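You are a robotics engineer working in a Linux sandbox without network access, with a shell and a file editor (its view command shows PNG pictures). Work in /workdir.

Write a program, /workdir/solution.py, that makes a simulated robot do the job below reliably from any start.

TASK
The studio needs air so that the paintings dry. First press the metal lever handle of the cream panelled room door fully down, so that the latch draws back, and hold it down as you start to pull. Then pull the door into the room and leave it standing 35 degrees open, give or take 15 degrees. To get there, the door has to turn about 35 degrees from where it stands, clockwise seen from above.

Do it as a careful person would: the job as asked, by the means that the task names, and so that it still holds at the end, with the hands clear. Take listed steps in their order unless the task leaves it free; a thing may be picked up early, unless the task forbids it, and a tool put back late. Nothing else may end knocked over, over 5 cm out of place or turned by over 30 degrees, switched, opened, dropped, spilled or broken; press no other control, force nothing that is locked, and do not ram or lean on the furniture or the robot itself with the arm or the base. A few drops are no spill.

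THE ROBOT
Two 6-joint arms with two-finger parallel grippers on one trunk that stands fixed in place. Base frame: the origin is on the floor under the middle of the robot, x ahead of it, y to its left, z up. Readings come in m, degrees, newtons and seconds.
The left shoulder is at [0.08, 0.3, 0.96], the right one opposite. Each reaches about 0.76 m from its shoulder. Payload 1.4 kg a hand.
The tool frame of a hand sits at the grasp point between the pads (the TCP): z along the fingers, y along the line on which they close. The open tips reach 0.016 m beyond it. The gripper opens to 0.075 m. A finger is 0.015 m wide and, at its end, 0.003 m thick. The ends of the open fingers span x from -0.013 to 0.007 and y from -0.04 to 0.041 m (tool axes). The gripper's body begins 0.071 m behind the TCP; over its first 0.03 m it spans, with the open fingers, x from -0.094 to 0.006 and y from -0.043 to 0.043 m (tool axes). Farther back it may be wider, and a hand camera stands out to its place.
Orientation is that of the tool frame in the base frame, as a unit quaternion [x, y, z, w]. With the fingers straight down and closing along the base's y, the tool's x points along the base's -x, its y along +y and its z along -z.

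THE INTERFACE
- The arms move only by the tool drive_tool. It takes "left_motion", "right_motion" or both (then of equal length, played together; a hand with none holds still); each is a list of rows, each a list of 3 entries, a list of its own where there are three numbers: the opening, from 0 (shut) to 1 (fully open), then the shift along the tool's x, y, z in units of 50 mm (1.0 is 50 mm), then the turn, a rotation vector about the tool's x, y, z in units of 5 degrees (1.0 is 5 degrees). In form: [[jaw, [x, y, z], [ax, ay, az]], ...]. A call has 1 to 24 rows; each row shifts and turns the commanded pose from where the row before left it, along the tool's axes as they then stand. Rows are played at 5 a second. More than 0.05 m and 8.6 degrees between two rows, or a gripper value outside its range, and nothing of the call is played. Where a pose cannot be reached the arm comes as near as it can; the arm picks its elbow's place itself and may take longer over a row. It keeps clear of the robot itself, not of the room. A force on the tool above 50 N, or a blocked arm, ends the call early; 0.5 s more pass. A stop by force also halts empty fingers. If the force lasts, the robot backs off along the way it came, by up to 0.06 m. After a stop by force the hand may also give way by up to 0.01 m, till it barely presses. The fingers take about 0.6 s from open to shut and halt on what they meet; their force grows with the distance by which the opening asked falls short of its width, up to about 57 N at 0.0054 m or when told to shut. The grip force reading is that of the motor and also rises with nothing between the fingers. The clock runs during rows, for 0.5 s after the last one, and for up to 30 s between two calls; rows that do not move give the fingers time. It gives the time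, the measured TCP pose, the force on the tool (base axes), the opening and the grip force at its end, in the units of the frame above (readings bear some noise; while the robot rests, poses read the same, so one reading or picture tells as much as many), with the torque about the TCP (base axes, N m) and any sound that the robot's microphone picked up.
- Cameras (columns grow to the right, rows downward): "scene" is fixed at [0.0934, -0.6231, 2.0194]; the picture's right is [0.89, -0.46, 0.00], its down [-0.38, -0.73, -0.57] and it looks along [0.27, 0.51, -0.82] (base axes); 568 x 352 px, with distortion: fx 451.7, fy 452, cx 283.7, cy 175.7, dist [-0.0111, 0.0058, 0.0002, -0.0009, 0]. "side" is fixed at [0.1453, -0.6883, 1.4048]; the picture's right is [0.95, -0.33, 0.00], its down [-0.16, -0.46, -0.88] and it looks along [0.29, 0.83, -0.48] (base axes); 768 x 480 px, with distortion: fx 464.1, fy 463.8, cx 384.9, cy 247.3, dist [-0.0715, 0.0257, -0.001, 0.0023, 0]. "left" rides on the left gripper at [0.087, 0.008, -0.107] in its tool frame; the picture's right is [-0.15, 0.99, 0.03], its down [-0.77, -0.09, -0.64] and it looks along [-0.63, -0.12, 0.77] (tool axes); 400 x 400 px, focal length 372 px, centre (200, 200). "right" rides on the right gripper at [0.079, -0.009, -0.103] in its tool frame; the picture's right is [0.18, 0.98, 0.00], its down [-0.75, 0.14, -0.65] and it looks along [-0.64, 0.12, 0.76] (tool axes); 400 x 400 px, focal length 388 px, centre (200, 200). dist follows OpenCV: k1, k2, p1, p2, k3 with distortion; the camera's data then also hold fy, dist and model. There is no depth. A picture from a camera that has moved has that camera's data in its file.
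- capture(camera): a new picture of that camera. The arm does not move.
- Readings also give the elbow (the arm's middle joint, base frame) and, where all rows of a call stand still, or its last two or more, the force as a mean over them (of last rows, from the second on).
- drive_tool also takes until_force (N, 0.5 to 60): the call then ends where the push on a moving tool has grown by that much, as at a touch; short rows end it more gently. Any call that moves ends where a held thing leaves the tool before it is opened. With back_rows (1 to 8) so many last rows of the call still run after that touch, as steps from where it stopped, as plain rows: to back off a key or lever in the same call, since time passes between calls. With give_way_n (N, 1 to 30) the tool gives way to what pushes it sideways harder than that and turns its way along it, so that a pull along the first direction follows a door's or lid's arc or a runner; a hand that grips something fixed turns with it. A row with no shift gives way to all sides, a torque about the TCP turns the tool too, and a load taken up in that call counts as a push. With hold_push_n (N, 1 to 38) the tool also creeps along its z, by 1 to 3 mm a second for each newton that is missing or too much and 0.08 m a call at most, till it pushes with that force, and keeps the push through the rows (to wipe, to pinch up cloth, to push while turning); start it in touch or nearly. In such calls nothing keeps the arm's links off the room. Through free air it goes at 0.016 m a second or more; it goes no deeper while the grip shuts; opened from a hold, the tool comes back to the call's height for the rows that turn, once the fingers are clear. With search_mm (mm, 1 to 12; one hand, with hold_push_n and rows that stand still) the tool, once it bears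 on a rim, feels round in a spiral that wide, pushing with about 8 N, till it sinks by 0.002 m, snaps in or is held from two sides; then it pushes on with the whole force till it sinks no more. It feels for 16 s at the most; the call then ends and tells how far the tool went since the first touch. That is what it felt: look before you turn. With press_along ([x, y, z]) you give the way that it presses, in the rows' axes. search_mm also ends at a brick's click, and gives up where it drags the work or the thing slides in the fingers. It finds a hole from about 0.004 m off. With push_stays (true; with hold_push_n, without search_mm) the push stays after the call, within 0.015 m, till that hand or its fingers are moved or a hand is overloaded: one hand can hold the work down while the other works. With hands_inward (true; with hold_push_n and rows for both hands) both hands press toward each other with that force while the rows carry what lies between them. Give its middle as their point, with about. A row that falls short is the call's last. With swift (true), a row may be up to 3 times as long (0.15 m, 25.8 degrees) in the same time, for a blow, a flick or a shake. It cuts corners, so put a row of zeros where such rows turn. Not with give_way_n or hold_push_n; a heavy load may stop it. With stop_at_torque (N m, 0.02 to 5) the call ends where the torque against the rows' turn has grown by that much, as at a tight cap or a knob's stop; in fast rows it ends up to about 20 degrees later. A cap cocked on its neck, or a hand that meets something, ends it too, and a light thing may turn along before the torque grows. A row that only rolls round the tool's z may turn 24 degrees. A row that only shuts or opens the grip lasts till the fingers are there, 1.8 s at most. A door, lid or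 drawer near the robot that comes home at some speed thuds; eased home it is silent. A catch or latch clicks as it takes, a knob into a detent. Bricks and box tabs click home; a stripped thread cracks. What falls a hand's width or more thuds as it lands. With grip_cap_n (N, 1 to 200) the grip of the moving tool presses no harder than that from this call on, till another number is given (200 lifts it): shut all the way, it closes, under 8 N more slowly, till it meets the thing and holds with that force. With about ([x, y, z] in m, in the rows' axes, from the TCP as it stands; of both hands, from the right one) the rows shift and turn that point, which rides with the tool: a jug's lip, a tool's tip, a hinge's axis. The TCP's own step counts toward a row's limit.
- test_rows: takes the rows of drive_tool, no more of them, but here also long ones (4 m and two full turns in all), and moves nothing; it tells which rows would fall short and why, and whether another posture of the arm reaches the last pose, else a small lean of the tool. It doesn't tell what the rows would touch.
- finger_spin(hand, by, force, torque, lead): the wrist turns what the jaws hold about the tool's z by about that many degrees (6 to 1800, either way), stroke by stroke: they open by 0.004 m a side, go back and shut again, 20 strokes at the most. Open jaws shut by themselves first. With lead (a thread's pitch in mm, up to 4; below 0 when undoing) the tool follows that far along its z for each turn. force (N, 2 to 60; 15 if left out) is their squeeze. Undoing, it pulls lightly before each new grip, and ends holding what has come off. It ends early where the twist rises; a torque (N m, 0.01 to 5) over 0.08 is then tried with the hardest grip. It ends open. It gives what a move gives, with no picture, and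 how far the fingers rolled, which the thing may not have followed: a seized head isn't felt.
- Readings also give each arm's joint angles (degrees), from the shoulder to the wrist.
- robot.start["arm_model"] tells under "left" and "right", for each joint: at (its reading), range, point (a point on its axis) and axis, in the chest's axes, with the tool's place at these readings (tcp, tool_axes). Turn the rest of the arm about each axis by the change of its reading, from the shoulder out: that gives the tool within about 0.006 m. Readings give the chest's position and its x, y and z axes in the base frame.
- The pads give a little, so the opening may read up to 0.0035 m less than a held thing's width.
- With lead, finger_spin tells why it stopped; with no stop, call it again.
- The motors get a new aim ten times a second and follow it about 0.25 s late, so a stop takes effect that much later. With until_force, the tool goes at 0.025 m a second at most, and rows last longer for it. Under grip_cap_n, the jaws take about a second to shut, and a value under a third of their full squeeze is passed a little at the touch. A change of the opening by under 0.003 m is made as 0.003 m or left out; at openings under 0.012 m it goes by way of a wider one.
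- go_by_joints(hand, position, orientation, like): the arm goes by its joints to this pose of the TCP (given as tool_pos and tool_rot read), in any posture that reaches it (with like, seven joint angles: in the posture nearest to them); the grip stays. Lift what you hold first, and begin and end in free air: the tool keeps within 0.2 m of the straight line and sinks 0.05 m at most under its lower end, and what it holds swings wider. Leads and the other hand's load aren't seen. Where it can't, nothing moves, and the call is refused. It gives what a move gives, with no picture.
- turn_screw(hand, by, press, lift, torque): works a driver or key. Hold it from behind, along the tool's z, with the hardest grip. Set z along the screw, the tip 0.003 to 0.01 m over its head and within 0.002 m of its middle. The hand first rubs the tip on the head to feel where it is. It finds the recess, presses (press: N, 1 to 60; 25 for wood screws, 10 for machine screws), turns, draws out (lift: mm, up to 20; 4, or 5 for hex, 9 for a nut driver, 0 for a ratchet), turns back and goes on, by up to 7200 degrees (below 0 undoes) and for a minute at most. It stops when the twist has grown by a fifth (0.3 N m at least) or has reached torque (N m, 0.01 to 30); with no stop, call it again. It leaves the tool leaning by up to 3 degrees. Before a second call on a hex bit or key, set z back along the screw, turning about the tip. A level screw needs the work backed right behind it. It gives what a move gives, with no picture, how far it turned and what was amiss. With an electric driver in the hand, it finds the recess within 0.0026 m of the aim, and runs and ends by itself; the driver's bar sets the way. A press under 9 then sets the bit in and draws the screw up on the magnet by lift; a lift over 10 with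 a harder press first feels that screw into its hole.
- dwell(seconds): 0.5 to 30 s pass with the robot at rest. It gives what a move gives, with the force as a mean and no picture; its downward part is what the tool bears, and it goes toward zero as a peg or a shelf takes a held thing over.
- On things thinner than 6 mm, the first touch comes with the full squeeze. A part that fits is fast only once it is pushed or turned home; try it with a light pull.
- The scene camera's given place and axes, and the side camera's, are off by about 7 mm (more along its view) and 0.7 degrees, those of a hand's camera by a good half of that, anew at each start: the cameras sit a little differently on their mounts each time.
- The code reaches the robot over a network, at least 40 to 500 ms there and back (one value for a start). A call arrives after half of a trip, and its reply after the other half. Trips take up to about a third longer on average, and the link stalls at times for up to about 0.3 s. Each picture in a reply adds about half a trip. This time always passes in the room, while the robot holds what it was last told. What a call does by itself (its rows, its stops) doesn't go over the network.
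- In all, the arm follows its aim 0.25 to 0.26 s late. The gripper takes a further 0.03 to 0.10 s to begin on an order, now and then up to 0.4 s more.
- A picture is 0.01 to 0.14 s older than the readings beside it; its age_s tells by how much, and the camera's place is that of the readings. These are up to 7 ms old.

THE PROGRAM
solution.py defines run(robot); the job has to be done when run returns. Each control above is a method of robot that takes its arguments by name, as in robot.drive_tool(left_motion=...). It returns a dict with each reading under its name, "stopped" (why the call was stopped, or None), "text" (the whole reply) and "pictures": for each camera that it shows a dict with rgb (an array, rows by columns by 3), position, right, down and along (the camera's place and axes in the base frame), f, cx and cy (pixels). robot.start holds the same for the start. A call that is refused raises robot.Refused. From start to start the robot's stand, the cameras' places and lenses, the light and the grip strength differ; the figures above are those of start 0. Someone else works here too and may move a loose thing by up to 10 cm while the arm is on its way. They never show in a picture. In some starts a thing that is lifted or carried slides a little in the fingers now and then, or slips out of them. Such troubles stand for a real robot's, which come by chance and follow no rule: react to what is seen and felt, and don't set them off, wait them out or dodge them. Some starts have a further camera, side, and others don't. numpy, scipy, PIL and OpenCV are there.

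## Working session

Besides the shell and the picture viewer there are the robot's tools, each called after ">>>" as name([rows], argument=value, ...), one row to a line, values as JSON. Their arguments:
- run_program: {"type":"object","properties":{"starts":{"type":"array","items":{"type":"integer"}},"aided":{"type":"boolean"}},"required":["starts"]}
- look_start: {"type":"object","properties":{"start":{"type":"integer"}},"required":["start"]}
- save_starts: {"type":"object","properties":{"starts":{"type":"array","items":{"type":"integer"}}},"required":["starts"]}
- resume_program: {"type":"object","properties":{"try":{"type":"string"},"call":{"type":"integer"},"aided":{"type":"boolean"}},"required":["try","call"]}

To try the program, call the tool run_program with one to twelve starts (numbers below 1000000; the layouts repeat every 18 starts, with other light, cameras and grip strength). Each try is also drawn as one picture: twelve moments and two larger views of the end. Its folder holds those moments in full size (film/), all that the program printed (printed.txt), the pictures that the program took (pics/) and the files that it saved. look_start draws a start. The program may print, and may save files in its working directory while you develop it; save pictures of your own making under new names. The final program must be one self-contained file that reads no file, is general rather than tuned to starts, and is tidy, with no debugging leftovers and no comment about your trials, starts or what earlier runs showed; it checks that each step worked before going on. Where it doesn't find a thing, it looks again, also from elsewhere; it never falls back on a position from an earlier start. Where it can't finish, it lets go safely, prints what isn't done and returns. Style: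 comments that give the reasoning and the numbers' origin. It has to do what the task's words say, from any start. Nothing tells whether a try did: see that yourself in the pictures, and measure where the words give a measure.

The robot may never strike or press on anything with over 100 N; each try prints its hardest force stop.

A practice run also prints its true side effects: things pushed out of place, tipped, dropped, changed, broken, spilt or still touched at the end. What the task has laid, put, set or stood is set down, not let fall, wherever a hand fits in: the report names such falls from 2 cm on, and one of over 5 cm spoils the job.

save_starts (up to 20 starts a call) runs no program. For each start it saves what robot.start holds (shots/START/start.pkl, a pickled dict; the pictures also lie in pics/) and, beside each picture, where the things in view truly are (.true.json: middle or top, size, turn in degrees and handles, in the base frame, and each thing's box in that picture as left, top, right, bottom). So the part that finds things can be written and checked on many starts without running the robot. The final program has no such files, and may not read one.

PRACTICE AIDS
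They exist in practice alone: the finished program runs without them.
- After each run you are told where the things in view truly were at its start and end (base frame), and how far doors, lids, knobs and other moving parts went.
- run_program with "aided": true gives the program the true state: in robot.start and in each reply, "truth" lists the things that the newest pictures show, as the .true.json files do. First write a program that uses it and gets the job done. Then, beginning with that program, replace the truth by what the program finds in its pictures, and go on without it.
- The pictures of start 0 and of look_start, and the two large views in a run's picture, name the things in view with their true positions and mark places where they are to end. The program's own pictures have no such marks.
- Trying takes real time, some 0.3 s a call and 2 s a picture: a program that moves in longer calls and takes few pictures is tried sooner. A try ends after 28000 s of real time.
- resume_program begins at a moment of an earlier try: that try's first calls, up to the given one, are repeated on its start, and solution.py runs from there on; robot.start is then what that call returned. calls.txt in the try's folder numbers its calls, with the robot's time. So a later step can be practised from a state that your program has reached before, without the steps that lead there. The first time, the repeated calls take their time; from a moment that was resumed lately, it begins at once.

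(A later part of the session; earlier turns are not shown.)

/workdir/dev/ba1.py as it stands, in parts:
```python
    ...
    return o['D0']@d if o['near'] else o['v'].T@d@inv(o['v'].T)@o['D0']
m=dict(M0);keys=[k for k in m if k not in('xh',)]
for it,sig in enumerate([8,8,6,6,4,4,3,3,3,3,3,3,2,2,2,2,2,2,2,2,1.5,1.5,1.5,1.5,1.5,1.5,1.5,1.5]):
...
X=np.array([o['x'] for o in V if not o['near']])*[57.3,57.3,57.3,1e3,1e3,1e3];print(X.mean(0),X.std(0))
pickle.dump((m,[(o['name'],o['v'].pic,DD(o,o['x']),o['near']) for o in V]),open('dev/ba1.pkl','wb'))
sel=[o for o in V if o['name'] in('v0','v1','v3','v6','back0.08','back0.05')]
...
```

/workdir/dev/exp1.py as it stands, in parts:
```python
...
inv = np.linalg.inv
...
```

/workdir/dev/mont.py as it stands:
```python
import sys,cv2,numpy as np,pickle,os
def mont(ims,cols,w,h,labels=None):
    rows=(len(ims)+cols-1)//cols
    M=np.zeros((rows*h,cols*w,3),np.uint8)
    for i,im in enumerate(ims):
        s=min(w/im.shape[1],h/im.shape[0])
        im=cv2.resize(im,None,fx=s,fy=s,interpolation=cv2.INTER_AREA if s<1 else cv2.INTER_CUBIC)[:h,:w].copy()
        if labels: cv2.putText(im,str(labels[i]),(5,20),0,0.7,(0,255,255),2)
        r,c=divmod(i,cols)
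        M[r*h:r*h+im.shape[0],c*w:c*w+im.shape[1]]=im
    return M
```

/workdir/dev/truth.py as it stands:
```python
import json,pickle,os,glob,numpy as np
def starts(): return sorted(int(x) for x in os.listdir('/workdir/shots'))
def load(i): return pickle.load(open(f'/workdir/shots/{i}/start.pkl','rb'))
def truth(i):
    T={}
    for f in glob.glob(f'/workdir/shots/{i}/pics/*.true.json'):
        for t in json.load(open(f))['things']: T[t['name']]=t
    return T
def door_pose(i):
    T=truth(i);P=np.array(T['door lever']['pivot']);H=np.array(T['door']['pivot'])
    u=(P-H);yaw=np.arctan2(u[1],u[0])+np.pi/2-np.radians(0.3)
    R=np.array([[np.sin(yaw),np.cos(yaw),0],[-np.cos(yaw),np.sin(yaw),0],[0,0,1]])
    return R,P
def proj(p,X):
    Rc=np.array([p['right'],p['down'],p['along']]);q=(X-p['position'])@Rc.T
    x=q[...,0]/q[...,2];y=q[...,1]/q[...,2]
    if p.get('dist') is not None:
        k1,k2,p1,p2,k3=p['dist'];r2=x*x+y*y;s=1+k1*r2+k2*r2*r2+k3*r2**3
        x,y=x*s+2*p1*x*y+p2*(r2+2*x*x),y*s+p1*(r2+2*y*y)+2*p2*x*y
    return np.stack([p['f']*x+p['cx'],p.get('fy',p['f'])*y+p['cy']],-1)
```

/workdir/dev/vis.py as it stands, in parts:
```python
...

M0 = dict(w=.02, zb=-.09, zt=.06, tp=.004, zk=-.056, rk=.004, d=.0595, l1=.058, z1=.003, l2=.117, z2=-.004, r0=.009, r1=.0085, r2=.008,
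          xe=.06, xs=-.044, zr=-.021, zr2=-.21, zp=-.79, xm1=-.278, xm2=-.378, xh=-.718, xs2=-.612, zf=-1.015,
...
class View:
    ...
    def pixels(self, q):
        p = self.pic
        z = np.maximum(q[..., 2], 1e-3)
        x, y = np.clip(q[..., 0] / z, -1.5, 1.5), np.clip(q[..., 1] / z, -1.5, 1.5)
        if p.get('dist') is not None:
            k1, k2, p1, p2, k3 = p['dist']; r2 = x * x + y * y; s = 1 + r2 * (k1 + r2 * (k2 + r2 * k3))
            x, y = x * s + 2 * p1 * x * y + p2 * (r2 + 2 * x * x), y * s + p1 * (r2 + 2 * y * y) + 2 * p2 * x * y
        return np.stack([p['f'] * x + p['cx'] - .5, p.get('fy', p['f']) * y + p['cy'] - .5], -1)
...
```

View /workdir/dev/z.png

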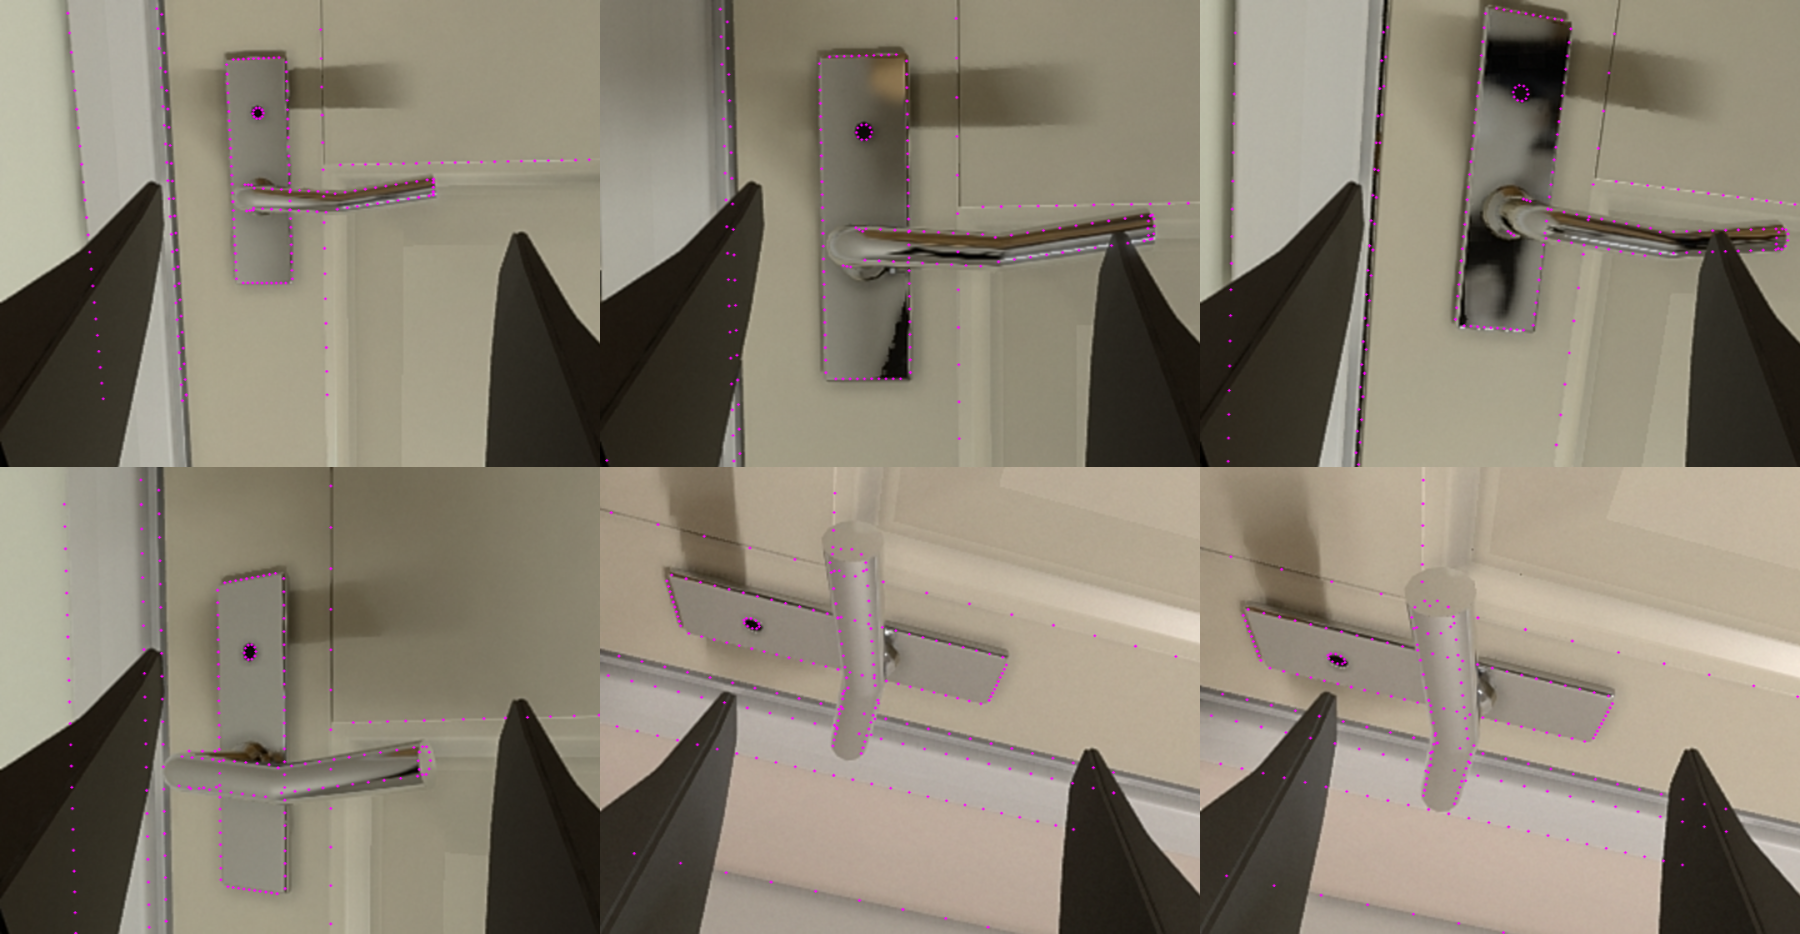

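```bash
cd /workdir && sed -i "s/if k not in('xh',)/if k not in('xh','r0','r1','r2')/" dev/ba1.py && sed -i "s/r0=.009, r1=.0085, r2=.008/r0=.008, r1=.008, r2=.008/" dev/vis.py && python3 dev/ba1.py && cat > dev/sweep.py <<'E'
import sys;sys.path.insert(0,'dev')
from truth import *
from vis import *
from mont import *
m,V=pickle.load(open('dev/ba1.pkl','rb'))
xs=np.arange(-0.95,0.55,0.002);zs=np.arange(0.6,-1.15,-0.002)
X,Z=np.meshgrid(xs,zs);acc=0;cnt=0
for name,p,D,near in V:
    if 'scene' not in name: continue
    v=View(p);C=inv(v.T)@D
    g=np.sqrt((cv2.Sobel(v.img,-1,1,0)**2+cv2.Sobel(v.img,-1,0,1)**2).sum(2))/8;g=g*g/(g*g+.03**2)
    uv=v.pixels(np.stack([X,0*X,Z],-1)@C[:3,:3].T+C[:3,3]).astype(np.float32)
    acc=acc+cv2.remap(g,uv,None,1);cnt=cnt+cv2.remap(np.ones_like(g),uv,None,1)
im=cv2.cvtColor((255*np.clip(acc/(cnt+.5),0,1)).astype(np.uint8),cv2.COLOR_GRAY2BGR)
for x in np.arange(-.9,.55,.1): cv2.putText(im,'|%.1f'%x,(int((x+.95)/.002),12),0,.35,(0,255,255))
for z in np.arange(-1.1,.6,.1): cv2.putText(im,'_%.1f'%z,(0,int((.6-z)/.002)),0,.35,(0,255,255))
cv2.imwrite('dev/z.png',im)
E
python3 dev/sweep.py
```

```text
{'w': 0.0201, 'zb': -0.0902, 'zt': 0.06, 'tp': 0.0047, 'zk': -0.0558, 'rk': 0.0036, 'd': 0.0545, 'l1': 0.058, 'z1': 0.0025, 'l2': 0.1164, 'z2': -0.0045, 'r0': 0.008, 'r1': 0.008, 'r2': 0.008, 'xe': 0.0642, 'xs': -0.0429, 'zr': -0.0214, 'zr2': -0.2036, 'zp': -0.79, 'xm1': -0.2748, 'xm2': -0.378, 'xh': -0.718, 'xs2': -0.6036, 'zf': -1.0137, 'xa': 0.0626, 'ya': -0.0142, 'xo': 0.1228, 'yo': -0.0147, 'xw': 0.4736, 'yw': -0.0033, 'xl': -0.777, 'zs': -0.9, 'ys': -0.0197}
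[ 0.0009 -0.0027  0.0158  0.2593  1.0454 -1.3671] [0.3563 0.361  0.2902 2.8091 3.0798 5.3782]
```

View /workdir/dev/z.png

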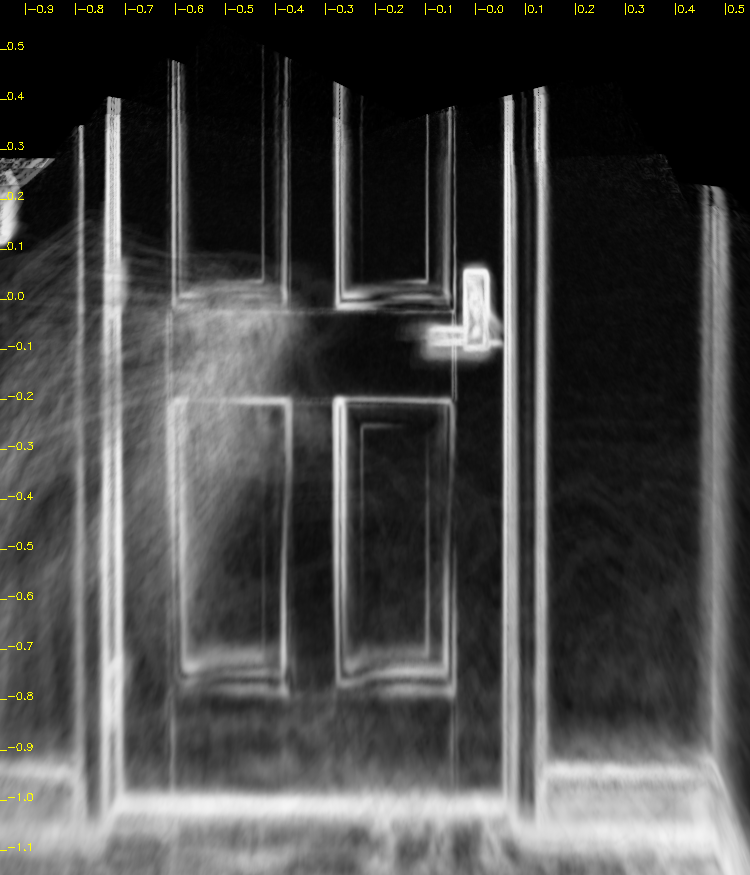

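```bash
cd /workdir && cat > dev/main.py <<'E'
"""Press a room door's lever fully down, pull the door 35 degrees open and let go."""
import cv2
import numpy as np
from numpy.linalg import inv, norm
from scipy.spatial.transform import Rotation

GOAL, GOAL_MARGIN = 35.0, 7.0
HOLD_DOWN = 10.0

SPINDLE_HEIGHT = 1.02
HINGE = np.array([-0.72, -0.004, 0.0])
BAR = np.array([[0.0, -0.058, 0.0], [-0.056, -0.058, 0.0035], [-0.116, -0.058, -0.0045]])
BAR_RADIUS = 0.008
LEVER_TRAVEL = 40.0
HOLD = np.array([-0.086, -0.058, 0.0])

X, Y, Z = np.eye(3)


class Setback(Exception):
    """A step did not have its effect."""


# ---------------------------------------------------------------- geometry

def unit(v):
    return v / (norm(v, axis=-1, keepdims=True) + 1e-12)


def rot(vector):
    return Rotation.from_rotvec(vector, degrees=True).as_matrix()


def rotvec(matrix):
    return Rotation.from_matrix(matrix).as_rotvec(degrees=True)


def pose(axes=np.eye(3), at=(0, 0, 0)):
    T = np.zeros(np.broadcast_shapes(np.shape(axes)[:-2], np.shape(at)[:-1]) + (4, 4))
    T[..., :3, :3], T[..., :3, 3], T[..., 3, 3] = axes, at, 1
    return T


def turn_about(point, vector):
    R = rot(vector)
    return pose(R, point - R @ point)


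def swung(angle):
    return turn_about(HINGE, np.multiply.outer(angle, -Z))


def pressed(angle):
    return pose(rot(np.multiply.outer(angle, -Y)))


def backed(hand, distance):
    return hand @ pose(at=-distance * Z)


def on_bar(slant, dip, depth):
    z = rot(-dip * X) @ rot(-slant * Z) @ Y
    y = unit(np.cross(z, BAR[2] - BAR[1]))
    return pose(np.array([np.cross(y, z), y, z]).T, HOLD + depth * z)


# ---------------------------------------------------------------- seeing

def line(a, b, count, radius=0.0):
    a, b = np.array(a, float), np.array(b, float)
    return [[*(a + s * (b - a)), *unit(b - a), r]
            for s in (np.arange(count) + 0.5) / count for r in ((radius, -radius) if radius else (0,))]


def ring(centre, u, v, radius, count):
    return [[*(centre + radius * (np.cos(a) * u + np.sin(a) * v)), *(np.cos(a) * v - np.sin(a) * u), 0]
            for a in np.arange(count) * 2 * np.pi / count]


def upright(x, y, low, high, count):
    return line([x, y, low], [x, y, high], count)


def level(y, z, left, right, count):
    return line([left, y, z], [right, y, z], count)


def plate(n):
    return (upright(-0.02, -0.0045, -0.09, 0.06, 3 * n) + upright(0.02, -0.0045, -0.09, 0.06, 3 * n)
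            + level(-0.0045, -0.09, -0.017, 0.017, n + n // 2) + level(-0.0045, 0.06, -0.017, 0.017, n + n // 2))


def lever(n):
    return line(BAR[0], BAR[1], n, BAR_RADIUS) + line(BAR[1], BAR[2], n, BAR_RADIUS)


LEAF_FAR = (plate(4) + lever(6) + line(-0.025 * Y, BAR[0], 3, BAR_RADIUS)
            + upright(0.063, 0, -0.95, 0.45, 35) + level(0, -1.014, -0.7, 0.05, 36)
            + [row for x in (-0.043, -0.275, -0.375, -0.604)
               for row in upright(x, 0, -0.76, -0.22, 8) + upright(x, 0, 0, 0.45, 7)]
            + [row for z in (-0.021, -0.204)
               for row in level(0, z, -0.27, -0.05, 8) + level(0, z, -0.6, -0.38, 8)])
FRAME_FAR = (upright(0.123, -0.0145, -0.95, 0.45, 35) + upright(-0.718, 0, -0.95, 0.45, 35)
             + upright(-0.777, -0.0145, -0.95, 0.45, 25)
             + level(-0.02, -1.014, 0.15, 0.44, 12) + level(-0.02, -1.014, -1.3, -0.8, 12))
LEAF_NEAR = (plate(8) + ring(np.array([0, -0.0045, -0.0555]), X, Z, 0.0036, 12)
             + upright(0.063, 0, -0.2, 0.15, 28) + upright(-0.043, 0, -0.2, 0.1, 24)
             + level(0, -0.021, -0.2, -0.045, 24))
LEVER_NEAR = lever(9) + ring(BAR[2], Y, Z, BAR_RADIUS, 12)
FRAME_NEAR = upright(0.123, -0.0145, -0.25, 0.15, 28)


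class View:
    BINS = 12

    def __init__(self, picture):
        self.lens = picture
        axes = np.array([picture["right"], picture["down"], picture["along"]]).T
        self.pose = pose(Rotation.from_matrix(axes).as_matrix(), picture["position"])
        rgb = np.asarray(picture["rgb"], np.float32)
        self.image = cv2.GaussianBlur(np.log(rgb + 0.15 * float(np.percentile(rgb, 75)) + 1), (0, 0), 0.7)
        self.free = np.zeros(rgb.shape[:2], np.uint8)
        self.free[4:-4, 4:-4] = 1

    def pixels(self, points):
        x, y = (np.clip(points[..., k] / np.maximum(points[..., 2], 1e-3), -1.5, 1.5) for k in (0, 1))
        lens = self.lens
        if lens.get("dist") is not None:
            k1, k2, p1, p2, k3 = map(float, lens["dist"])
            r2 = x * x + y * y
            s = 1 + r2 * (k1 + r2 * (k2 + r2 * k3)) + 2 * (p1 * y + p2 * x)
            x, y = x * s + p2 * r2, y * s + p1 * r2
        return np.stack([lens["f"] * x + lens["cx"], lens.get("fy", lens["f"]) * y + lens["cy"]], -1) - 0.5

    def hide(self, points):
        hull = cv2.convexHull(self.pixels(points).astype(np.int32))
        cv2.fillConvexPoly(self.free, hull, 0)
        cv2.polylines(self.free, [hull], True, 0, 16)

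    def cells(self, uv):
        rows, columns = self.free.shape
        return (np.clip(uv[..., 1] + 0.5, 0, rows - 1).astype(int), np.clip(uv[..., 0] + 0.5, 0, columns - 1).astype(int))

    def outline(self, edges, placed):
        axes = placed[:, :3, :3].transpose(0, 2, 1)
        points, along = edges[:, :3] @ axes + placed[:, None, :3, 3], edges[:, 3:6] @ axes
        rod = edges[:, 6] != 0
        points[:, rod] += edges[rod, 6:] * unit(np.cross(along[:, rod], points[:, rod]))
        uv = self.pixels(points)
        return uv, unit(self.pixels(points + 0.002 * along) - uv)

    def rough_scores(self, edges, placed, slack):
        gx, gy = (cv2.Sobel(self.image, -1, *d, scale=1 / 8) for d in ((1, 0), (0, 1)))
        a, b = (cv2.GaussianBlur(m.sum(2), (0, 0), 1.5) for m in (gy * gy - gx * gx, -2 * gx * gy))
        energy, double_angle = np.hypot(a, b), np.arctan2(b, a)
        strength = energy / (energy + 0.015 ** 2) * self.free
        disc = cv2.getStructuringElement(cv2.MORPH_ELLIPSE, (slack | 1, slack | 1))
        maps = np.array([cv2.GaussianBlur(cv2.dilate(
            strength * np.exp(8 * (np.cos(double_angle - 2 * np.pi * k / self.BINS) - 1)), disc), (0, 0), slack / 2)
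            for k in range(self.BINS)])
        maps -= maps.mean(0)
        scores = []
        for batch in np.array_split(placed.astype(np.float32), len(placed) // 200 + 1):
            uv, along = self.outline(edges.astype(np.float32), batch)
            k = np.round(np.arctan2(along[..., 1], along[..., 0]) * self.BINS / np.pi).astype(int) % self.BINS
            scores.append(maps[(k, *self.cells(uv))].sum(1))
        return np.concatenate(scores)

    def nearest_edges(self, uv, along, spread):
        across = along[:, ::-1] * [1, -1]
        s = np.arange(-np.ceil(2.5 * spread) - 1, np.ceil(2.5 * spread) + 1.1, 0.5)
        grid = (uv[:, None, None] + s[:, None, None] * across[:, None, None]
                + np.arange(-3, 4)[:, None] * along[:, None, None])
        patch = cv2.remap(self.image, grid.reshape(len(uv), -1, 2).astype(np.float32), None, cv2.INTER_LINEAR,
                          borderMode=cv2.BORDER_REPLICATE).reshape(len(uv), len(s), 7, 3)
        profile = patch.mean(2)
        step = norm(profile[:, 2:] - profile[:, :-2], axis=2)
        skew = norm(np.diff(patch[:, 1:-1, ::3], axis=2), axis=3).mean(2) / 3
        s = s[1:-1]
        peak = np.pad((step[:, 1:-1] >= step[:, 2:]) & (step[:, 1:-1] > step[:, :-2]), ((0, 0), (1, 1)))
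        clear = step ** 4 / (step ** 4 + 0.014 ** 4 + (2.5 * skew) ** 4)
        votes = peak * clear * np.exp(-0.5 * (s / spread) ** 2)
        pull = votes * np.sqrt(step)
        return across, pull @ s / (pull.sum(1) + 1e-9), votes.max(1) * self.free[self.cells(uv)]

    def refine(self, edges, place, x, mean, doubt):
        nudges = np.vstack([np.zeros(len(x)), 1e-4 * np.diag(doubt)])
        for spread in (5, 4, 3, 3, 2, 2, 1.5, 1.5, 1.5):
            uv, along = self.outline(edges, place(x + nudges))
            across, miss, weight = self.nearest_edges(uv[0], along[0], spread)
            J = ((uv[1:] - uv[0]) * across).sum(2) / 1e-4
            JW = J * weight / (2 * spread ** 2)
            x = x + doubt * np.linalg.solve(JW @ J.T + np.eye(len(x)), JW @ miss - (x - mean) / doubt)
        in_view = self.free[self.cells(uv[0])].sum()
        return weight.sum() - 0.5 * norm((x - mean) / doubt) ** 2, weight.sum() / max(in_view, len(edges) / 3), x

    def match(self, edges, place, guesses, mean, doubt, slack):
        edges = np.array(edges)
        best = guesses[np.argsort(-self.rough_scores(edges, place(guesses), slack))[:16]]
        fits = [self.refine(edges, place, x, np.array(mean), np.array(doubt)) for x in best]
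        _, share, x = max(fits, key=lambda fit: fit[0])
        return x, share


def find_door(picture, tilt):
    view = View(picture)

    def door(x):
        return pose(rot(x[..., 3:4] * Z), x[..., :3])

    def place(x):
        return inv(view.pose) @ turn_about(view.pose[:3, 3], x[..., 4:5] * X + x[..., 5:6] * Y) @ door(x)

    mean = np.array([0.75, 0, SPINDLE_HEIGHT, -70, 0, 0])
    guesses = mean + np.random.default_rng(0).uniform(-1, 1, (80000, 6)) * [0.22, 0.4, 0, 60, 0, 0]
    x, share = view.match(LEAF_FAR + FRAME_FAR, place, guesses, mean, [1, 1, 0.01, 180, tilt, tilt], 5)
    return door(x), place(x), share


def see_swing(picture, door_in_camera):
    x, share = View(picture).match(LEAF_FAR, lambda x: door_in_camera @ swung(x[..., 0]),
                                   np.arange(0, 70, 0.25)[:, None], [0], [180], 3)
    return x[0], share


def see_hand(picture, read, opening, expected, edges, doubt):
    view = View(picture)
    tool = inv(view.pose) @ read
    for sign in (1, -1):
        finger = (FINGER + opening / 2 * Y) * [1, sign, 1]
        view.hide(finger @ tool[:3, :3].T + tool[:3, 3])
    view.hide(PALM @ tool[:3, :3].T + tool[:3, 3])

    def hand(x):
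        return pressed(x[..., 6]) @ expected @ pose(rot(x[..., 3:6]), x[..., :3])

    guesses = np.random.default_rng(0).normal(size=(30000, 7)) * doubt
    x, share = view.match(edges, lambda x: tool @ inv(hand(x)), guesses, np.zeros(7), doubt, 7)
    return hand(x), x[6], share


FINGER = np.array([[0.007, 0, 0.016], [0.007, 0.003, 0.016], [-0.013, 0, 0.016], [-0.094, 0, -0.06],
                   [0.006, 0, -0.071], [0.006, 0.025, -0.055], [-0.094, 0.025, -0.071]])
PALM = np.array([[x, y, -0.066] for x in (-0.094, 0.006) for y in (-0.043, 0.043)])
E
cat > dev/t_scene.py <<'E'
import sys,time;sys.path.insert(0,'dev')
from truth import *
from mont import *
import main as S
np.set_printoptions(precision=1,suppress=True,linewidth=200)
cam=sys.argv[1];flip=len(sys.argv)>2 and sys.argv[2]=='flip'
ids=[int(a) for a in sys.argv[3].split(',')] if len(sys.argv)>3 else starts()
R=[]
for i in ids:
    d=load(i)
    if cam not in d['pictures']: continue
    p=dict(d['pictures'][cam])
    if flip: p['rgb']=p['rgb'][:,::-1].copy()
    t=time.time();D,C,sh=S.find_door(p,.4);Dt=S.pose(*door_pose(i));E=S.inv(Dt)@D
    R.append([i,*E[:3,3]*1e3,S.rotvec(E[:3,:3])[2],sh*100,time.time()-t])
R=np.array(R);bad=(np.abs(R[:,1:4]).max(1)>20)|(np.abs(R[:,4])>1.5)
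print(cam,'n',len(R),'bad',bad.sum());print(R[bad]);G=R[~bad]
if len(G): print('mean',G.mean(0),'\nstd',G.std(0),'\nmin',G.min(0),'\nmax',G.max(0))
E
export OMP_NUM_THREADS=1; (python3 dev/t_scene.py scene > dev/o1.txt 2>&1 &  python3 dev/t_scene.py side > dev/o2.txt 2>&1; wait); cat dev/o1.txt dev/o2.txt
```

```text
scene n 38 bad 10
[[   8.  -387.4  147.6   -2.   -49.    63.7    2.3]
 [   9.  -143.8  232.5    2.1  -69.8   60.6    2.2]
 [  10.   298.9  254.8   -9.    46.8   68.7    2.3]
 [  14.  -244.2  467.4    2.9  -69.    61.2    2.5]
 [  15.  -289.   200.4    4.3  -85.2   54.8    2.7]
 [  21.  -356.   177.3   -6.9  -59.1   57.6    2.3]
 [  23.    61.5  -48.9  -16.5  -83.9   76.9    2.3]
 [  27.  -373.2  136.4    8.6  -49.4   63.2    2.2]
 [  33.  -303.3  338.8    6.7  -85.5   55.5    2. ]
 [  35.    60.9  -94.5   -5.1  -87.    74.9    2. ]]
mean [18.7  4.3  0.5  3.2 -0.2 75.   2.2] 
std [12.5  5.9  5.8  7.3  0.4  3.7  0.2] 
min [  0.   -6.5 -16.4 -10.   -1.1  67.    1.9] 
max [46.  18.  11.6 16.7  0.5 82.3  2.6]
side n 36 bad 26
[[   2.  -288.1 3101.7   -2.2  -83.3   87.8    2.1]
 [   3.    23.   341.9  -13.8  -83.7   75.6    2.2]
 [   5.    24.2  960.4   -8.2  -84.3   70.3    2.3]
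 [   7.  1476.8  586.3   -0.5   22.7   80.7    2.3]
 [   8.  -271.7   65.5   -0.9  -84.9   43.8    2.4]
 [   9.    43.7  546.7   11.6  -80.4   83.3    2.2]
 [  11.   -29.1  408.3  -10.8  -77.1   76.2    2.5]
 [  12.     0.8  594.1   -0.3  -78.3   74.7    2.3]
 [  13.  -859.2 3393.8   -6.3  -74.7   89.8    2.4]
 [  14.  -276.2  475.7   -2.4  -88.4   52.9    2.5]
 [  16.  -324.6  546.7   -9.9  -84.3   63.5    2.3]
 [  17.   127.7  531.9    4.8  -89.3   82.9    2.3]
 [  18.     2.3  344.4  -11.6  -80.7   70.8    2.2]
 [  19.  -409.3 2340.3    5.4  -77.3   87.6    2.4]
 [  22.  -743.4 3089.5    3.2  -75.3   88.1    2.3]
 [  24.  -556.7 2837.8    8.   -77.4   86.8    2.3]
 [  26.  -245.5 2066.    -8.8  -79.7   84.6    2.2]
 [  27.  -310.3  280.4    0.3  -80.3   50.4    2.2]
 [  28.   615.1  677.5   -7.    51.3   48.6    2.1]
 [  29.    77.   -68.9   -9.4  -83.6   73.4    2.1]
 [  30.    -8.2 1136.6   -0.2  -86.3   81.     2.2]
 [  31.  -334.8 2885.5   -6.5  -81.9   85.9    2.2]
 [  32.  -833.3 3126.4   -3.   -73.7   89.8    2.2]
 [  33.   109.8  287.4    8.6  -84.7   84.7    2.2]
 [  34.  -294.8 1892.3  -14.7  -79.3   85.9    2.2]
 [  43.   733.1  540.1   -0.4   38.4   64.7    2.2]]
mean [14.8 -2.1 -0.3  2.5 -0.  63.7  2.3] 
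std [13.3  6.2  5.2  4.5  0.5  9.6  0.1] 
min [  0.  -13.6  -9.2  -5.7  -0.9  50.1   2.2] 
max [46.   6.1  7.5  8.   0.9 83.7  2.6]
```

```bash
cd /workdir && python3 - <<'E'
s=open('dev/main.py').read()
s=s.replace('''    x, share = view.match(LEAF_FAR + FRAME_FAR,''','''    eye = inv(place(guesses))[:, :3, 3]
    guesses = guesses[(eye[:, 1] < -0.3) & (eye[:, 1] < -0.45 * np.abs(eye[:, 0]))]
    x, share = view.match(LEAF_FAR + FRAME_FAR,''').replace("(80000, 6)","(150000, 6)").replace("[1, 1, 0.01, 180, tilt, tilt]","[0.3, 0.3, 0.01, 90, tilt, tilt]")
open('dev/main.py','w').write(s)
E
export OMP_NUM_THREADS=1; (python3 dev/t_scene.py scene > dev/o1.txt 2>&1 &  python3 dev/t_scene.py side > dev/o2.txt 2>&1; wait); cat dev/o1.txt dev/o2.txt; python3 dev/t_scene.py scene flip 0,1,2,3,7,8,10,13
```

```text
scene n 38 bad 0
[]
mean [18.9  2.8 -0.9  3.1 -0.1 73.   2.9] 
std [11.8  7.   6.3  7.   0.5  5.9  0.4] 
min [  0.   -9.7 -16.9 -10.5  -1.2  54.7   2. ] 
max [46.  18.  11.3 16.7  0.9 82.3  3.8]
side n 36 bad 1
[[ 28.   -8.9 -24.    0.1  -0.3  61.5   2.4]]
mean [18.1 -1.1 -0.   0.2  0.  65.3  2.9] 
std [11.8  5.1  5.1  3.8  0.4  7.7  0.5] 
min [  0.  -13.6  -9.5  -6.6  -0.9  43.2   1.8] 
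max [46.   6.   8.4  7.4  0.9 84.   4.2]
scene n 8 bad 8
[[   0.   -70.7  144.7    1.1   31.3   53.1    3. ]
 [   1.   114.2   81.7    7.9   11.1   55.7    2.5]
 [   2.   219.8  -91.7   -5.8  -13.4   45.3    2.9]
 [   3.  -215.9  109.   -13.5   33.6   28.2    2.9]
 [   7.   259.8 -179.4    4.3  -31.1   34.5    2.4]
 [   8.  -198.2 -104.    -8.5  -16.    28.7    1.8]
 [  10.   209.2 -240.9   -6.5   -3.5   28.6    2.1]
 [  13.   222.3 -378.1    2.8  -48.2   55.2    3. ]]
```

```bash
cd /workdir && python3 - <<'E'
s=open('dev/main.py').read()
s=s.replace('''        in_view = self.free[self.cells(uv[0])].sum()
        return weight.sum() - 0.5 * norm((x - mean) / doubt) ** 2, weight.sum() / max(in_view, len(edges) / 3), x
''','''        return weight.sum() - 0.5 * norm((x - mean) / doubt) ** 2, x

    def share(self, edges, placed):
        uv, along = self.outline(np.array(edges), placed[None])
        in_view = self.free[self.cells(uv[0])].sum()
        return self.nearest_edges(uv[0], along[0], 1.5)[2].sum() / max(in_view, len(edges) / 3)
''').replace('''        _, share, x = max(fits, key=lambda fit: fit[0])
        return x, share
''','''        x = max(fits, key=lambda fit: fit[0])[1]
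        return x, self.share(edges, place(x))
''').replace('''LEAF_FAR = (plate(4) + lever(6) + line(-0.025 * Y, BAR[0], 3, BAR_RADIUS)
            + upright''','''HANDLE_FAR = plate(6) + lever(9) + line(-0.025 * Y, BAR[0], 4, BAR_RADIUS)
LEAF_FAR = (HANDLE_FAR + upright''').replace("    return door(x), place(x), share","    return door(x), place(x), (share, view.share(HANDLE_FAR, place(x)))")
open('dev/main.py','w').write(s)
E
sed -i 's/sh\*100/*np.atleast_1d(sh)*100/' dev/t_scene.py
export OMP_NUM_THREADS=1; (python3 dev/t_scene.py scene > dev/o1.txt 2>&1 &  python3 dev/t_scene.py side > dev/o2.txt 2>&1; wait); cat dev/o1.txt dev/o2.txt; python3 dev/t_scene.py scene flip | awk '{print $(NF-2),$(NF-1)}' | tr '\n' ';'
```

```text
scene n 38 bad 0
[]
mean [18.9  2.8 -0.8  3.  -0.  73.  73.9  3.1] 
std [11.8  6.9  6.5  7.2  0.5  5.4  3.6  0.4] 
min [  0.   -9.6 -16.8 -10.6  -1.1  56.4  62.8   2.1] 
max [46.  17.8 11.6 16.7  1.1 82.2 79.7  3.8]
side n 36 bad 1
[[ 28.   -8.7 -23.6   0.2  -0.3  59.9  54.4   2.4]]
mean [18.1 -1.3  0.5  0.   0.1 65.1 65.1  3.1] 
std [11.8  5.   5.1  3.9  0.4  7.7 11.3  0.5] 
min [  0.  -13.6  -9.3  -6.8  -0.8  41.6  29.    1.7] 
max [46.   6.3  8.2  7.8  0.9 82.9 78.5  4.1]
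38 bad;49.4 14.7;50.8 15.4;47.4 26.4;29.6 34.4;43.7 3.;41.9 36.1;57.4 27.6;35.3 47.2;29. 29.9;35.2 46.2;28.7 42.3;12.6 3.;40.2 30.1;52.1 20.3;31.9 42.3;37.7 28.6;34.1 33.1;52.9 25.7;54.5 29.8;47. 20.6;57.6 27.6;32.8 43.2;34.4 4.;27.4 29.6;55.2 22.;28. 32.1;54.4 21.1;31.6 44.2;37.9 27.3;53.5 3.;13.4 3.;52.3 15.3;54.5 19.1;38.5 14.7;56.3 29.6;41.1 41.9;67. 0.;33.5 33.6;
```

```bash
cd /workdir && sed -i 's/(share, view.share(HANDLE_FAR, place(x)))/min(share, view.share(HANDLE_FAR, place(x)))/; s/HOLD = np.array(\[-0.086, -0.058, 0.0\])/HOLD = np.array([-0.09, -0.058, -0.001])/' dev/main.py && cat >> dev/main.py <<'E'


# ---------------------------------------------------------------- the arms

class Arm:
    JOINTS = [0, 1, 3, 4, 5, 6]
    LOW = np.array([-40, -60, 20, -82, 45, -112])
    HIGH = np.array([100, 110, 168, 82, 135, 112])
    TUCKED = np.array([35, -8, 103, 85, 90, 0])
    PARKED = np.array([80, -8, 103, 85, 90, 0])

    def __init__(self, robot, side):
        self.robot, self.side = robot, side
        model = robot.start["arm_model"][side]
        chest = np.array(robot.start["chest position"])
        self.zero = np.array(model["at"])[self.JOINTS]
        self.points = np.array(model["point"])[self.JOINTS] + chest
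        self.axes = unit(np.array(model["axis"])[self.JOINTS])
        self.tool = pose(Rotation.from_matrix(np.transpose(model["tool_axes"])).as_matrix(), model["tcp"] + chest)
        self.gripping = np.array([25, 50, 80, -30, 90, 90 if side == "right" else -90])
        self.note(robot.start)
        self.command = self.pose

    def note(self, reply):
        side = self.side
        self.pose = pose(Rotation.from_quat(reply[side + "_tool_rot"]).as_matrix(), reply[side + "_tool_pos"])
        self.joints = np.array(reply[side + "_joint angles"])[self.JOINTS]
        self.opening = reply[side + "_opening"]

    def forward(self, joints):
        T, axes, points = np.eye(4), [], []
        for point, axis, R in zip(self.points, self.axes, rot(self.axes * (joints - self.zero)[:, None])):
            T = T @ pose(R, point - R @ point)
            axes.append(T[:3, :3] @ axis)
            points.append(T[:3, :3] @ point + T[:3, 3])
        T = T @ self.tool
        return T, np.hstack([np.radians(np.cross(axes, T[:3, 3] - points)), axes]).T

    def solve(self, goal):
        scale = np.array([1, 1, 1, 0.0035, 0.0035, 0.0035])

        def miss(joints):
            T, J = self.forward(joints)
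            return scale * np.r_[goal[:3, 3] - T[:3, 3], rotvec(goal[:3, :3] @ T[:3, :3].T)], scale[:, None] * J

        joints, damping = self.gripping, 1e-6
        error, J = miss(joints)
        for _ in range(30):
            if norm(error) < 2e-4:
                return joints
            step = np.linalg.solve(J.T @ J + damping * np.eye(6), J.T @ error)
            trial = np.clip(joints + step * min(1, 25 / np.abs(step).max()), self.LOW, self.HIGH)
            new_error, new_J = miss(trial)
            if norm(new_error) < norm(error):
                joints, error, J, damping = trial, new_error, new_J, damping / 4
            else:
                damping *= 8
        return None

    def reaches(self, *poses):
        return all(self.solve(p) is not None for p in poses)

    def move(self, path, jaw, step=0.015, turn=4.0):
        rows = []
        for goal in path:
            begin = self.command
            rest = inv(begin) @ goal
            shift, twist = rest[:3, 3], rotvec(rest[:3, :3])
            count = max(1, int(np.ceil(max(norm(shift) / step, norm(twist) / turn))))
            for part in np.arange(1, count + 1) / count:
                ahead = begin @ pose(rot(part * twist), part * shift)
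                row = inv(self.command) @ ahead
                rows.append([jaw, (row[:3, 3] / 0.05).tolist(), (rotvec(row[:3, :3]) / 5).tolist()])
                self.command = ahead
        for first in range(0, len(rows), 24):
            self.settle(self.robot.drive_tool(**{self.side + "_motion": rows[first:first + 24]}))

    def settle(self, reply):
        self.note(reply)
        if reply["stopped"]:
            self.command = self.pose
            raise Setback(f"the {self.side} arm was stopped: {reply['stopped']}")

    def swing_to(self, *postures):
        path, last = [], self.joints
        for posture in postures:
            count = int(np.abs(posture - last).max() / 4.5) + 2
            path += [self.forward(joints)[0] for joints in np.linspace(last, posture, count)[1:]]
            last = posture
        self.move(path, 1, step=0.04, turn=8)

    def go_to(self, goal):
        joints = self.solve(goal)
        if joints is None:
            raise Setback("a pose in front of the lever is out of reach")
        self.swing_to(joints)
        self.settle(self.robot.go_by_joints(
            hand=self.side, position=goal[:3, 3].tolist(), like=np.insert(joints, 2, 0).tolist(),
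            orientation=Rotation.from_matrix(goal[:3, :3]).as_quat().tolist()))
        self.command = goal


# ---------------------------------------------------------------- the job

LEAD, LEAD_STEP, LEAD_MOST = 12.0, 6.0, 42.0
DROP = 0.0015
CLEAR = 0.08


class Hold:
    def __init__(self, hand, depth, angle, swivel):
        self.hand, self.depth, self.angle, self.swivel = hand, depth, angle, swivel

    def at(self, angle, down=0.0, lead=0.0):
        swivel = turn_about(-self.depth * Z, self.swivel * (angle - self.angle) * Y)
        return swung(angle) @ pose(at=-DROP * lead * Z) @ pressed(down) @ self.hand @ swivel @ pose(rot(-lead * Z))


class Job:
    def __init__(self, robot):
        self.robot = robot
        self.arms = [Arm(robot, "right"), Arm(robot, "left")]
        self.arm = self.door = self.watch = self.hold = None
        self.angle = 0.0
        self.bias = np.eye(4)
        self.at_lever = False
        self.down = 0.0

    def picture(self, camera):
        return self.robot.capture(camera=camera)["pictures"][camera]

    def find(self):
        for camera in ("scene", "side"):
            if camera in self.robot.start["pictures"]:
                door, in_camera, share = find_door(self.robot.start["pictures"][camera], 0.4)
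                if share > 0.47:
                    self.door, self.watch = door, (camera, in_camera)
                    return
        raise Setback("the door was not found")

    def aim(self, hand):
        return self.door @ swung(self.angle) @ hand @ self.bias

    def plan(self, arm):
        for depth in np.arange(0.015, -0.007, -0.003):
            for slant in (15, 20, 25, 30, 10, 35, 0, 40):
                for dip in (2, 8):
                    hold = Hold(on_bar(slant, dip, depth) @ self.bias, depth, self.angle, 0)
                    if not arm.reaches(self.door @ hold.at(self.angle, LEVER_TRAVEL, LEAD + LEAD_STEP),
                                       self.door @ hold.at(self.angle)):
                        continue
                    for hold.swivel in np.arange(0, 1.7, 0.2):
                        end = self.door @ hold.at(GOAL)
                        if arm.reaches(backed(end, CLEAR), end, self.door @ hold.at(HOLD_DOWN, LEVER_TRAVEL, LEAD)):
                            return slant, dip, hold
        return None

    def choose_arm(self):
        def skew(arm):
            lines = [HOLD - (inv(self.door @ swung(a)) @ np.r_[arm.points[0], 1])[:3] for a in (0.0, GOAL)]
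            return max(abs(np.arctan2(x, y)) for x, y, _ in lines)

        for arm in sorted(self.arms, key=skew):
            if self.plan(arm):
                self.arm = arm
                return
        raise Setback("neither arm reaches the lever")

    def park_other_arm(self):
        other, = (arm for arm in self.arms if arm is not self.arm)
        other.swing_to(Arm.TUCKED, Arm.PARKED)
        if np.abs(other.joints - Arm.PARKED).max() > 10:
            raise Setback("the other arm is still in the door's way")

    def look(self, doubt):
        arm, leaf = self.arm, self.door @ swung(self.angle)
        edges = LEAF_NEAR + LEVER_NEAR + (FRAME_NEAR if self.angle < 0.5 else [])
        hand, _, share = see_hand(self.picture(arm.side), arm.pose, arm.opening, inv(leaf) @ arm.pose @ inv(self.bias),
                                  edges, np.r_[np.repeat(doubt, 3), 0.01])
        if share < 0.4:
            return None
        seen = leaf @ hand
        self.bias = pose(seen[:3, :3].T @ arm.pose[:3, :3])
        self.door = pose(at=arm.pose[:3, 3] - seen[:3, 3]) @ self.door
        return hand

    def replan(self):
        plan = self.plan(self.arm)
        if plan is None:
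            raise Setback("the lever is out of reach")
        return plan

    def grasp(self):
        arm = self.arm
        slant, dip, _ = self.replan()
        for turn, distance in ((20, 0.10), (10, 0.09), (25, 0.14)):
            arm.go_to(self.aim(backed(on_bar(slant - turn, dip, 0), distance)))
            if self.look([0.012, 2.5]) is not None:
                break
        else:
            raise Setback("the hand's camera does not find the handle")
        slant, dip, _ = self.replan()
        arm.move([self.aim(on_bar(slant, dip, -0.05))], 1)
        self.look([0.005, 1.5])
        slant, dip, plan = self.replan()
        self.at_lever = True
        arm.move([self.aim(on_bar(slant, dip, d)) for d in (-0.04, plan.depth)], 1, step=0.008)
        arm.move([arm.command] * 2, 0)
        if not 0.011 < arm.opening < 0.024:
            raise Setback("the fingers did not shut on the bar")
        self.look([0.005, 2.0])
        self.hold = Hold(inv(self.door @ swung(self.angle)) @ arm.pose, plan.depth, self.angle, plan.swivel)

    def felt_down(self):
        hand = inv(self.door @ swung(self.angle)) @ self.arm.pose
        return np.degrees(np.arctan2(-hand[0, 1], hand[2, 1]) - np.arctan2(-self.hold.hand[0, 1], self.hold.hand[2, 1]))

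    def carry(self, *states, step=0.015):
        self.arm.move([self.door @ self.hold.at(*state) for state in states], 0, step=step, turn=5)
        if self.arm.opening < 0.011:
            self.hold = None
            raise Setback("the bar slipped out of the fingers")

    def press(self):
        self.carry(*np.linspace((self.angle, 0, 0), (self.angle, LEVER_TRAVEL, LEAD), 17)[1:])
        for lead in np.arange(LEAD + LEAD_STEP, LEAD_MOST + 1, LEAD_STEP):
            before = self.felt_down()
            self.carry((self.angle, LEVER_TRAVEL, lead))
            if self.felt_down() - before < 2:
                if before < 36:
                    break
                return lead
        raise Setback("the lever did not go down to its stop")

    def pull(self, lead):
        self.carry(*[(a, LEVER_TRAVEL, lead) for a in (self.angle + 1, self.angle + 2)], step=0.004)
        self.carry(*[(a, LEVER_TRAVEL, lead) for a in np.linspace(self.angle + 3, HOLD_DOWN, 8)])
        self.angle = HOLD_DOWN
        self.carry(*np.linspace((HOLD_DOWN, LEVER_TRAVEL, lead), (HOLD_DOWN, 0, 0), 17)[1:])
        ease = (1 - np.cos(np.linspace(0, np.pi, 25)[1:])) / 2
        self.carry(*[(a,) for a in self.angle + (GOAL - self.angle) * ease], step=0.03)
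        self.angle = GOAL

    def let_go(self):
        arm = self.arm
        arm.move([arm.command], 1)
        arm.move([backed(arm.command, CLEAR)], 1, step=0.01)

    def do(self):
        self.find()
        self.choose_arm()
        self.park_other_arm()
        self.grasp()
        self.pull(self.press())
        self.let_go()
        print(see_swing(self.picture(self.watch[0]), self.watch[1]))
        self.look([0.012, 2.5])


def run(robot):
    Job(robot).do()
E
cat > dev/wrap.py <<'E'


# ======== development wrapper ========
import pickle as _pk, time as _time
np.set_printoptions(precision=1, suppress=True, linewidth=200)
_run, _see_hand, _LOG, _SEEN = run, see_hand, [], []
_truth = {}
def see_hand(*a):
    out = _see_hand(*a)
    _SEEN.append((a, out, dict(_truth)))
    d = inv(a[3]) @ out[0]
    print('  see: tcp', out[0][:3, 3] * 1e3, 'vs expected', d[:3, 3] * 1e3, rotvec(d[:3, :3]), 'share', np.round(out[-1], 2))
    return out
_plan = Job.plan
def _plan2(self, arm):
    t = _time.process_time(); p = _plan(self, arm)
    print('  plan', arm.side, p and (p[0], p[1], round(float(p[2].depth), 3), round(float(p[2].swivel), 1)), '%.1fs' % (_time.process_time() - t))
    return p
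Job.plan = _plan2
_settle = Arm.settle
def _settle2(self, r):
    import sys
    self.note(r); s = self.side
    f = sys._getframe(1); names = []
    while f: names.append(f.f_code.co_name); f = f.f_back
    names = [n for n in names if n in Job.__dict__ and n not in ('carry', 'do')]
    _truth.update({t['name']: t.get('now') for t in r.get('truth', [])})
    print(names[:1], r['t'], 'err', 1e3 * (self.pose[:3, 3] - self.command[:3, 3]), rotvec(self.command[:3, :3].T @ self.pose[:3, :3]), 'q', np.round(self.joints).astype(int), 'F', r[s + '_ft_force'], 'M %.2f' % norm(r[s + '_wrist_torque']), 'o', self.opening, r[s + '_grasp_force'], list(_truth.values()),
          [l for l in r['text'].split('\n') if 'short' in l or 'sound' in l or 'stop' in l or 'heard' in l] or '')
    _settle(self, r)
Arm.settle = _settle2
_carry = Job.carry
def _carry2(self, *states, **k):
    _carry(self, *states, **k)
    print('      state', np.array(states[-1]), 'felt %.1f' % self.felt_down())
    if 'truth' in self.robot.start and len(states[-1]) > 1 and states[-1][0] == 0:
        _LOG.append((self.picture(self.arm.side), self.arm.pose, self.arm.opening, dict(_truth), self.felt_down()))
Job.carry = _carry2
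def run(robot):
    try:
        _run(robot)
    finally:
        _pk.dump((_SEEN, _LOG), open('seen.pkl', 'wb'))
E
cat dev/main.py dev/wrap.py > solution.py
cat > dev/t_plan.py <<'E'
import sys,time;sys.path.insert(0,'dev')
from truth import *
import main as S
np.set_printoptions(precision=0,suppress=True,linewidth=200)
class R: pass
for i in range(18):
    r=R();r.start=load(i);j=S.Job(r);j.door=S.pose(*door_pose(i));t=time.time();j.choose_arm();t=time.time()-t
    s,d,h=j.plan(j.arm);a=j.arm
    print(i,a.side,s,d,round(h.depth,3),round(h.swivel,1),'%.1fs'%t,a.solve(j.aim(S.backed(S.on_bar(s-20,d,0),.1))),a.solve(j.door@h.at(0.)),a.solve(j.door@h.at(0.,40,18)),a.solve(j.door@h.at(10.,40,18)),a.solve(S.backed(j.door@h.at(35.),.08)))
E
python3 dev/t_plan.py | tr -d '.' | tr -s ' '
```

```text
0 right 20 2 0009 06 02s [ 18 50 75 -32 61 81] [28 78 21 -7 91 81] [ 27 90 20 -31 87 26] [ 27 53 92 -62 93 24] [ 58 -35 167 -35 135 87]
1 right 20 2 0006 14 03s [ 16 51 76 -34 63 81] [ 25 76 27 -11 92 81] [ 25 90 22 -34 89 26] [ 23 52 91 -54 88 24] [ 18 -36 167 -33 71 83]
2 right 15 2 0015 14 00s [ 14 48 79 -34 52 81] [ 25 66 45 -19 83 81] [ 25 76 46 -41 81 26] [ 22 47 96 -50 78 24] [ 3 -37 165 -28 48 79]
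3 right 15 2 0015 14 00s [ 8 42 89 -38 52 81] [ 20 57 62 -27 83 81] [ 20 67 64 -49 81 26] [ 17 41 105 -53 79 24] [ -5 -50 167 -16 45 78]
4 right 15 8 0015 08 01s [ 17 40 86 -27 59 78] [ 27 60 53 -15 90 80] [ 28 69 58 -41 92 24] [ 28 44 103 -54 97 24] [ 60 -51 165 -9 128 94]
5 right 15 8 0015 10 01s [ 13 42 79 -20 48 76] [ 25 57 55 -15 79 79] [ 25 65 63 -42 82 24] [ 23 40 104 -50 82 23] [ 5 -60 163 1 60 79]
6 right 15 8 0015 14 01s [ 14 38 90 -28 56 78] [ 25 56 62 -20 87 80] [ 25 65 67 -46 89 24] [ 24 40 106 -49 88 24] [ 10 -55 166 -7 59 82]
7 left 35 8 0012 06 02s [ 33 43 79 -23 112 -77] [ 24 73 27 -3 83 -77] [ 25 91 23 -40 87 -24] [ 27 57 91 -70 83 -23] [ 15 -46 162 -13 60 -86]
8 right 20 2 0006 12 03s [ 18 52 72 -31 58 81] [27 76 24 -9 88 81] [ 27 89 22 -33 84 26] [ 25 51 91 -55 84 25] [ 16 -41 166 -28 70 82]
9 right 15 8 0015 12 01s [ 14 41 83 -25 51 77] [ 25 57 59 -18 82 79] [ 26 66 64 -44 84 24] [ 23 42 104 -51 84 23] [ 4 -55 165 -6 54 79]
10 left 15 2 0015 10 00s [ 41 52 69 -29 132 -81] [ 30 72 31 -12 102 -81] [ 30 81 35 -34 104 -27] [ 33 49 93 -52 103 -24] [ 46 -44 167 -26 118 -81]
11 right 15 2 0015 16 00s [ 15 39 95 -41 58 81] [ 26 55 66 -29 89 82] [ 26 66 67 -51 86 25] [ 24 40 107 -53 84 24] [ 9 -51 168 -17 51 80]
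12 right 15 2 0015 16 00s [ 18 49 80 -36 56 81] [ 28 70 41 -18 87 82] [ 28 80 41 -39 84 26] [ 26 48 94 -48 81 24] [ 10 -29 164 -35 49 80]
13 right 15 2 0015 12 00s [ 14 50 74 -32 55 81] [ 25 75 27 -10 85 81] [ 24 83 32 -33 83 26] [ 23 49 92 -50 83 24] [ 17 -41 167 -28 71 83]
14 right 15 2 0015 12 00s [ 17 50 74 -32 53 81] [ 28 72 33 -13 84 81] [ 28 81 36 -35 82 26] [ 26 49 93 -51 81 24] [ 18 -41 168 -29 67 82]
15 right 15 2 0015 16 00s [ 18 45 86 -39 56 81] [ 29 63 54 -25 87 82] [ 29 73 55 -46 84 26] [ 27 45 100 -51 81 24] [ 10 -36 167 -30 47 79]
16 right 20 2 0006 08 03s [ 17 50 74 -31 62 81] [26 76 23 -8 91 81] [ 26 87 26 -34 88 26] [ 25 52 92 -59 91 24] [ 48 -42 167 -28 120 86]
17 right 20 2 0012 14 01s [ 19 50 77 -34 61 81] [ 29 76 27 -11 91 81] [ 29 89 24 -34 87 26] [ 27 51 91 -53 85 24] [ 17 -36 166 -32 66 82]
```

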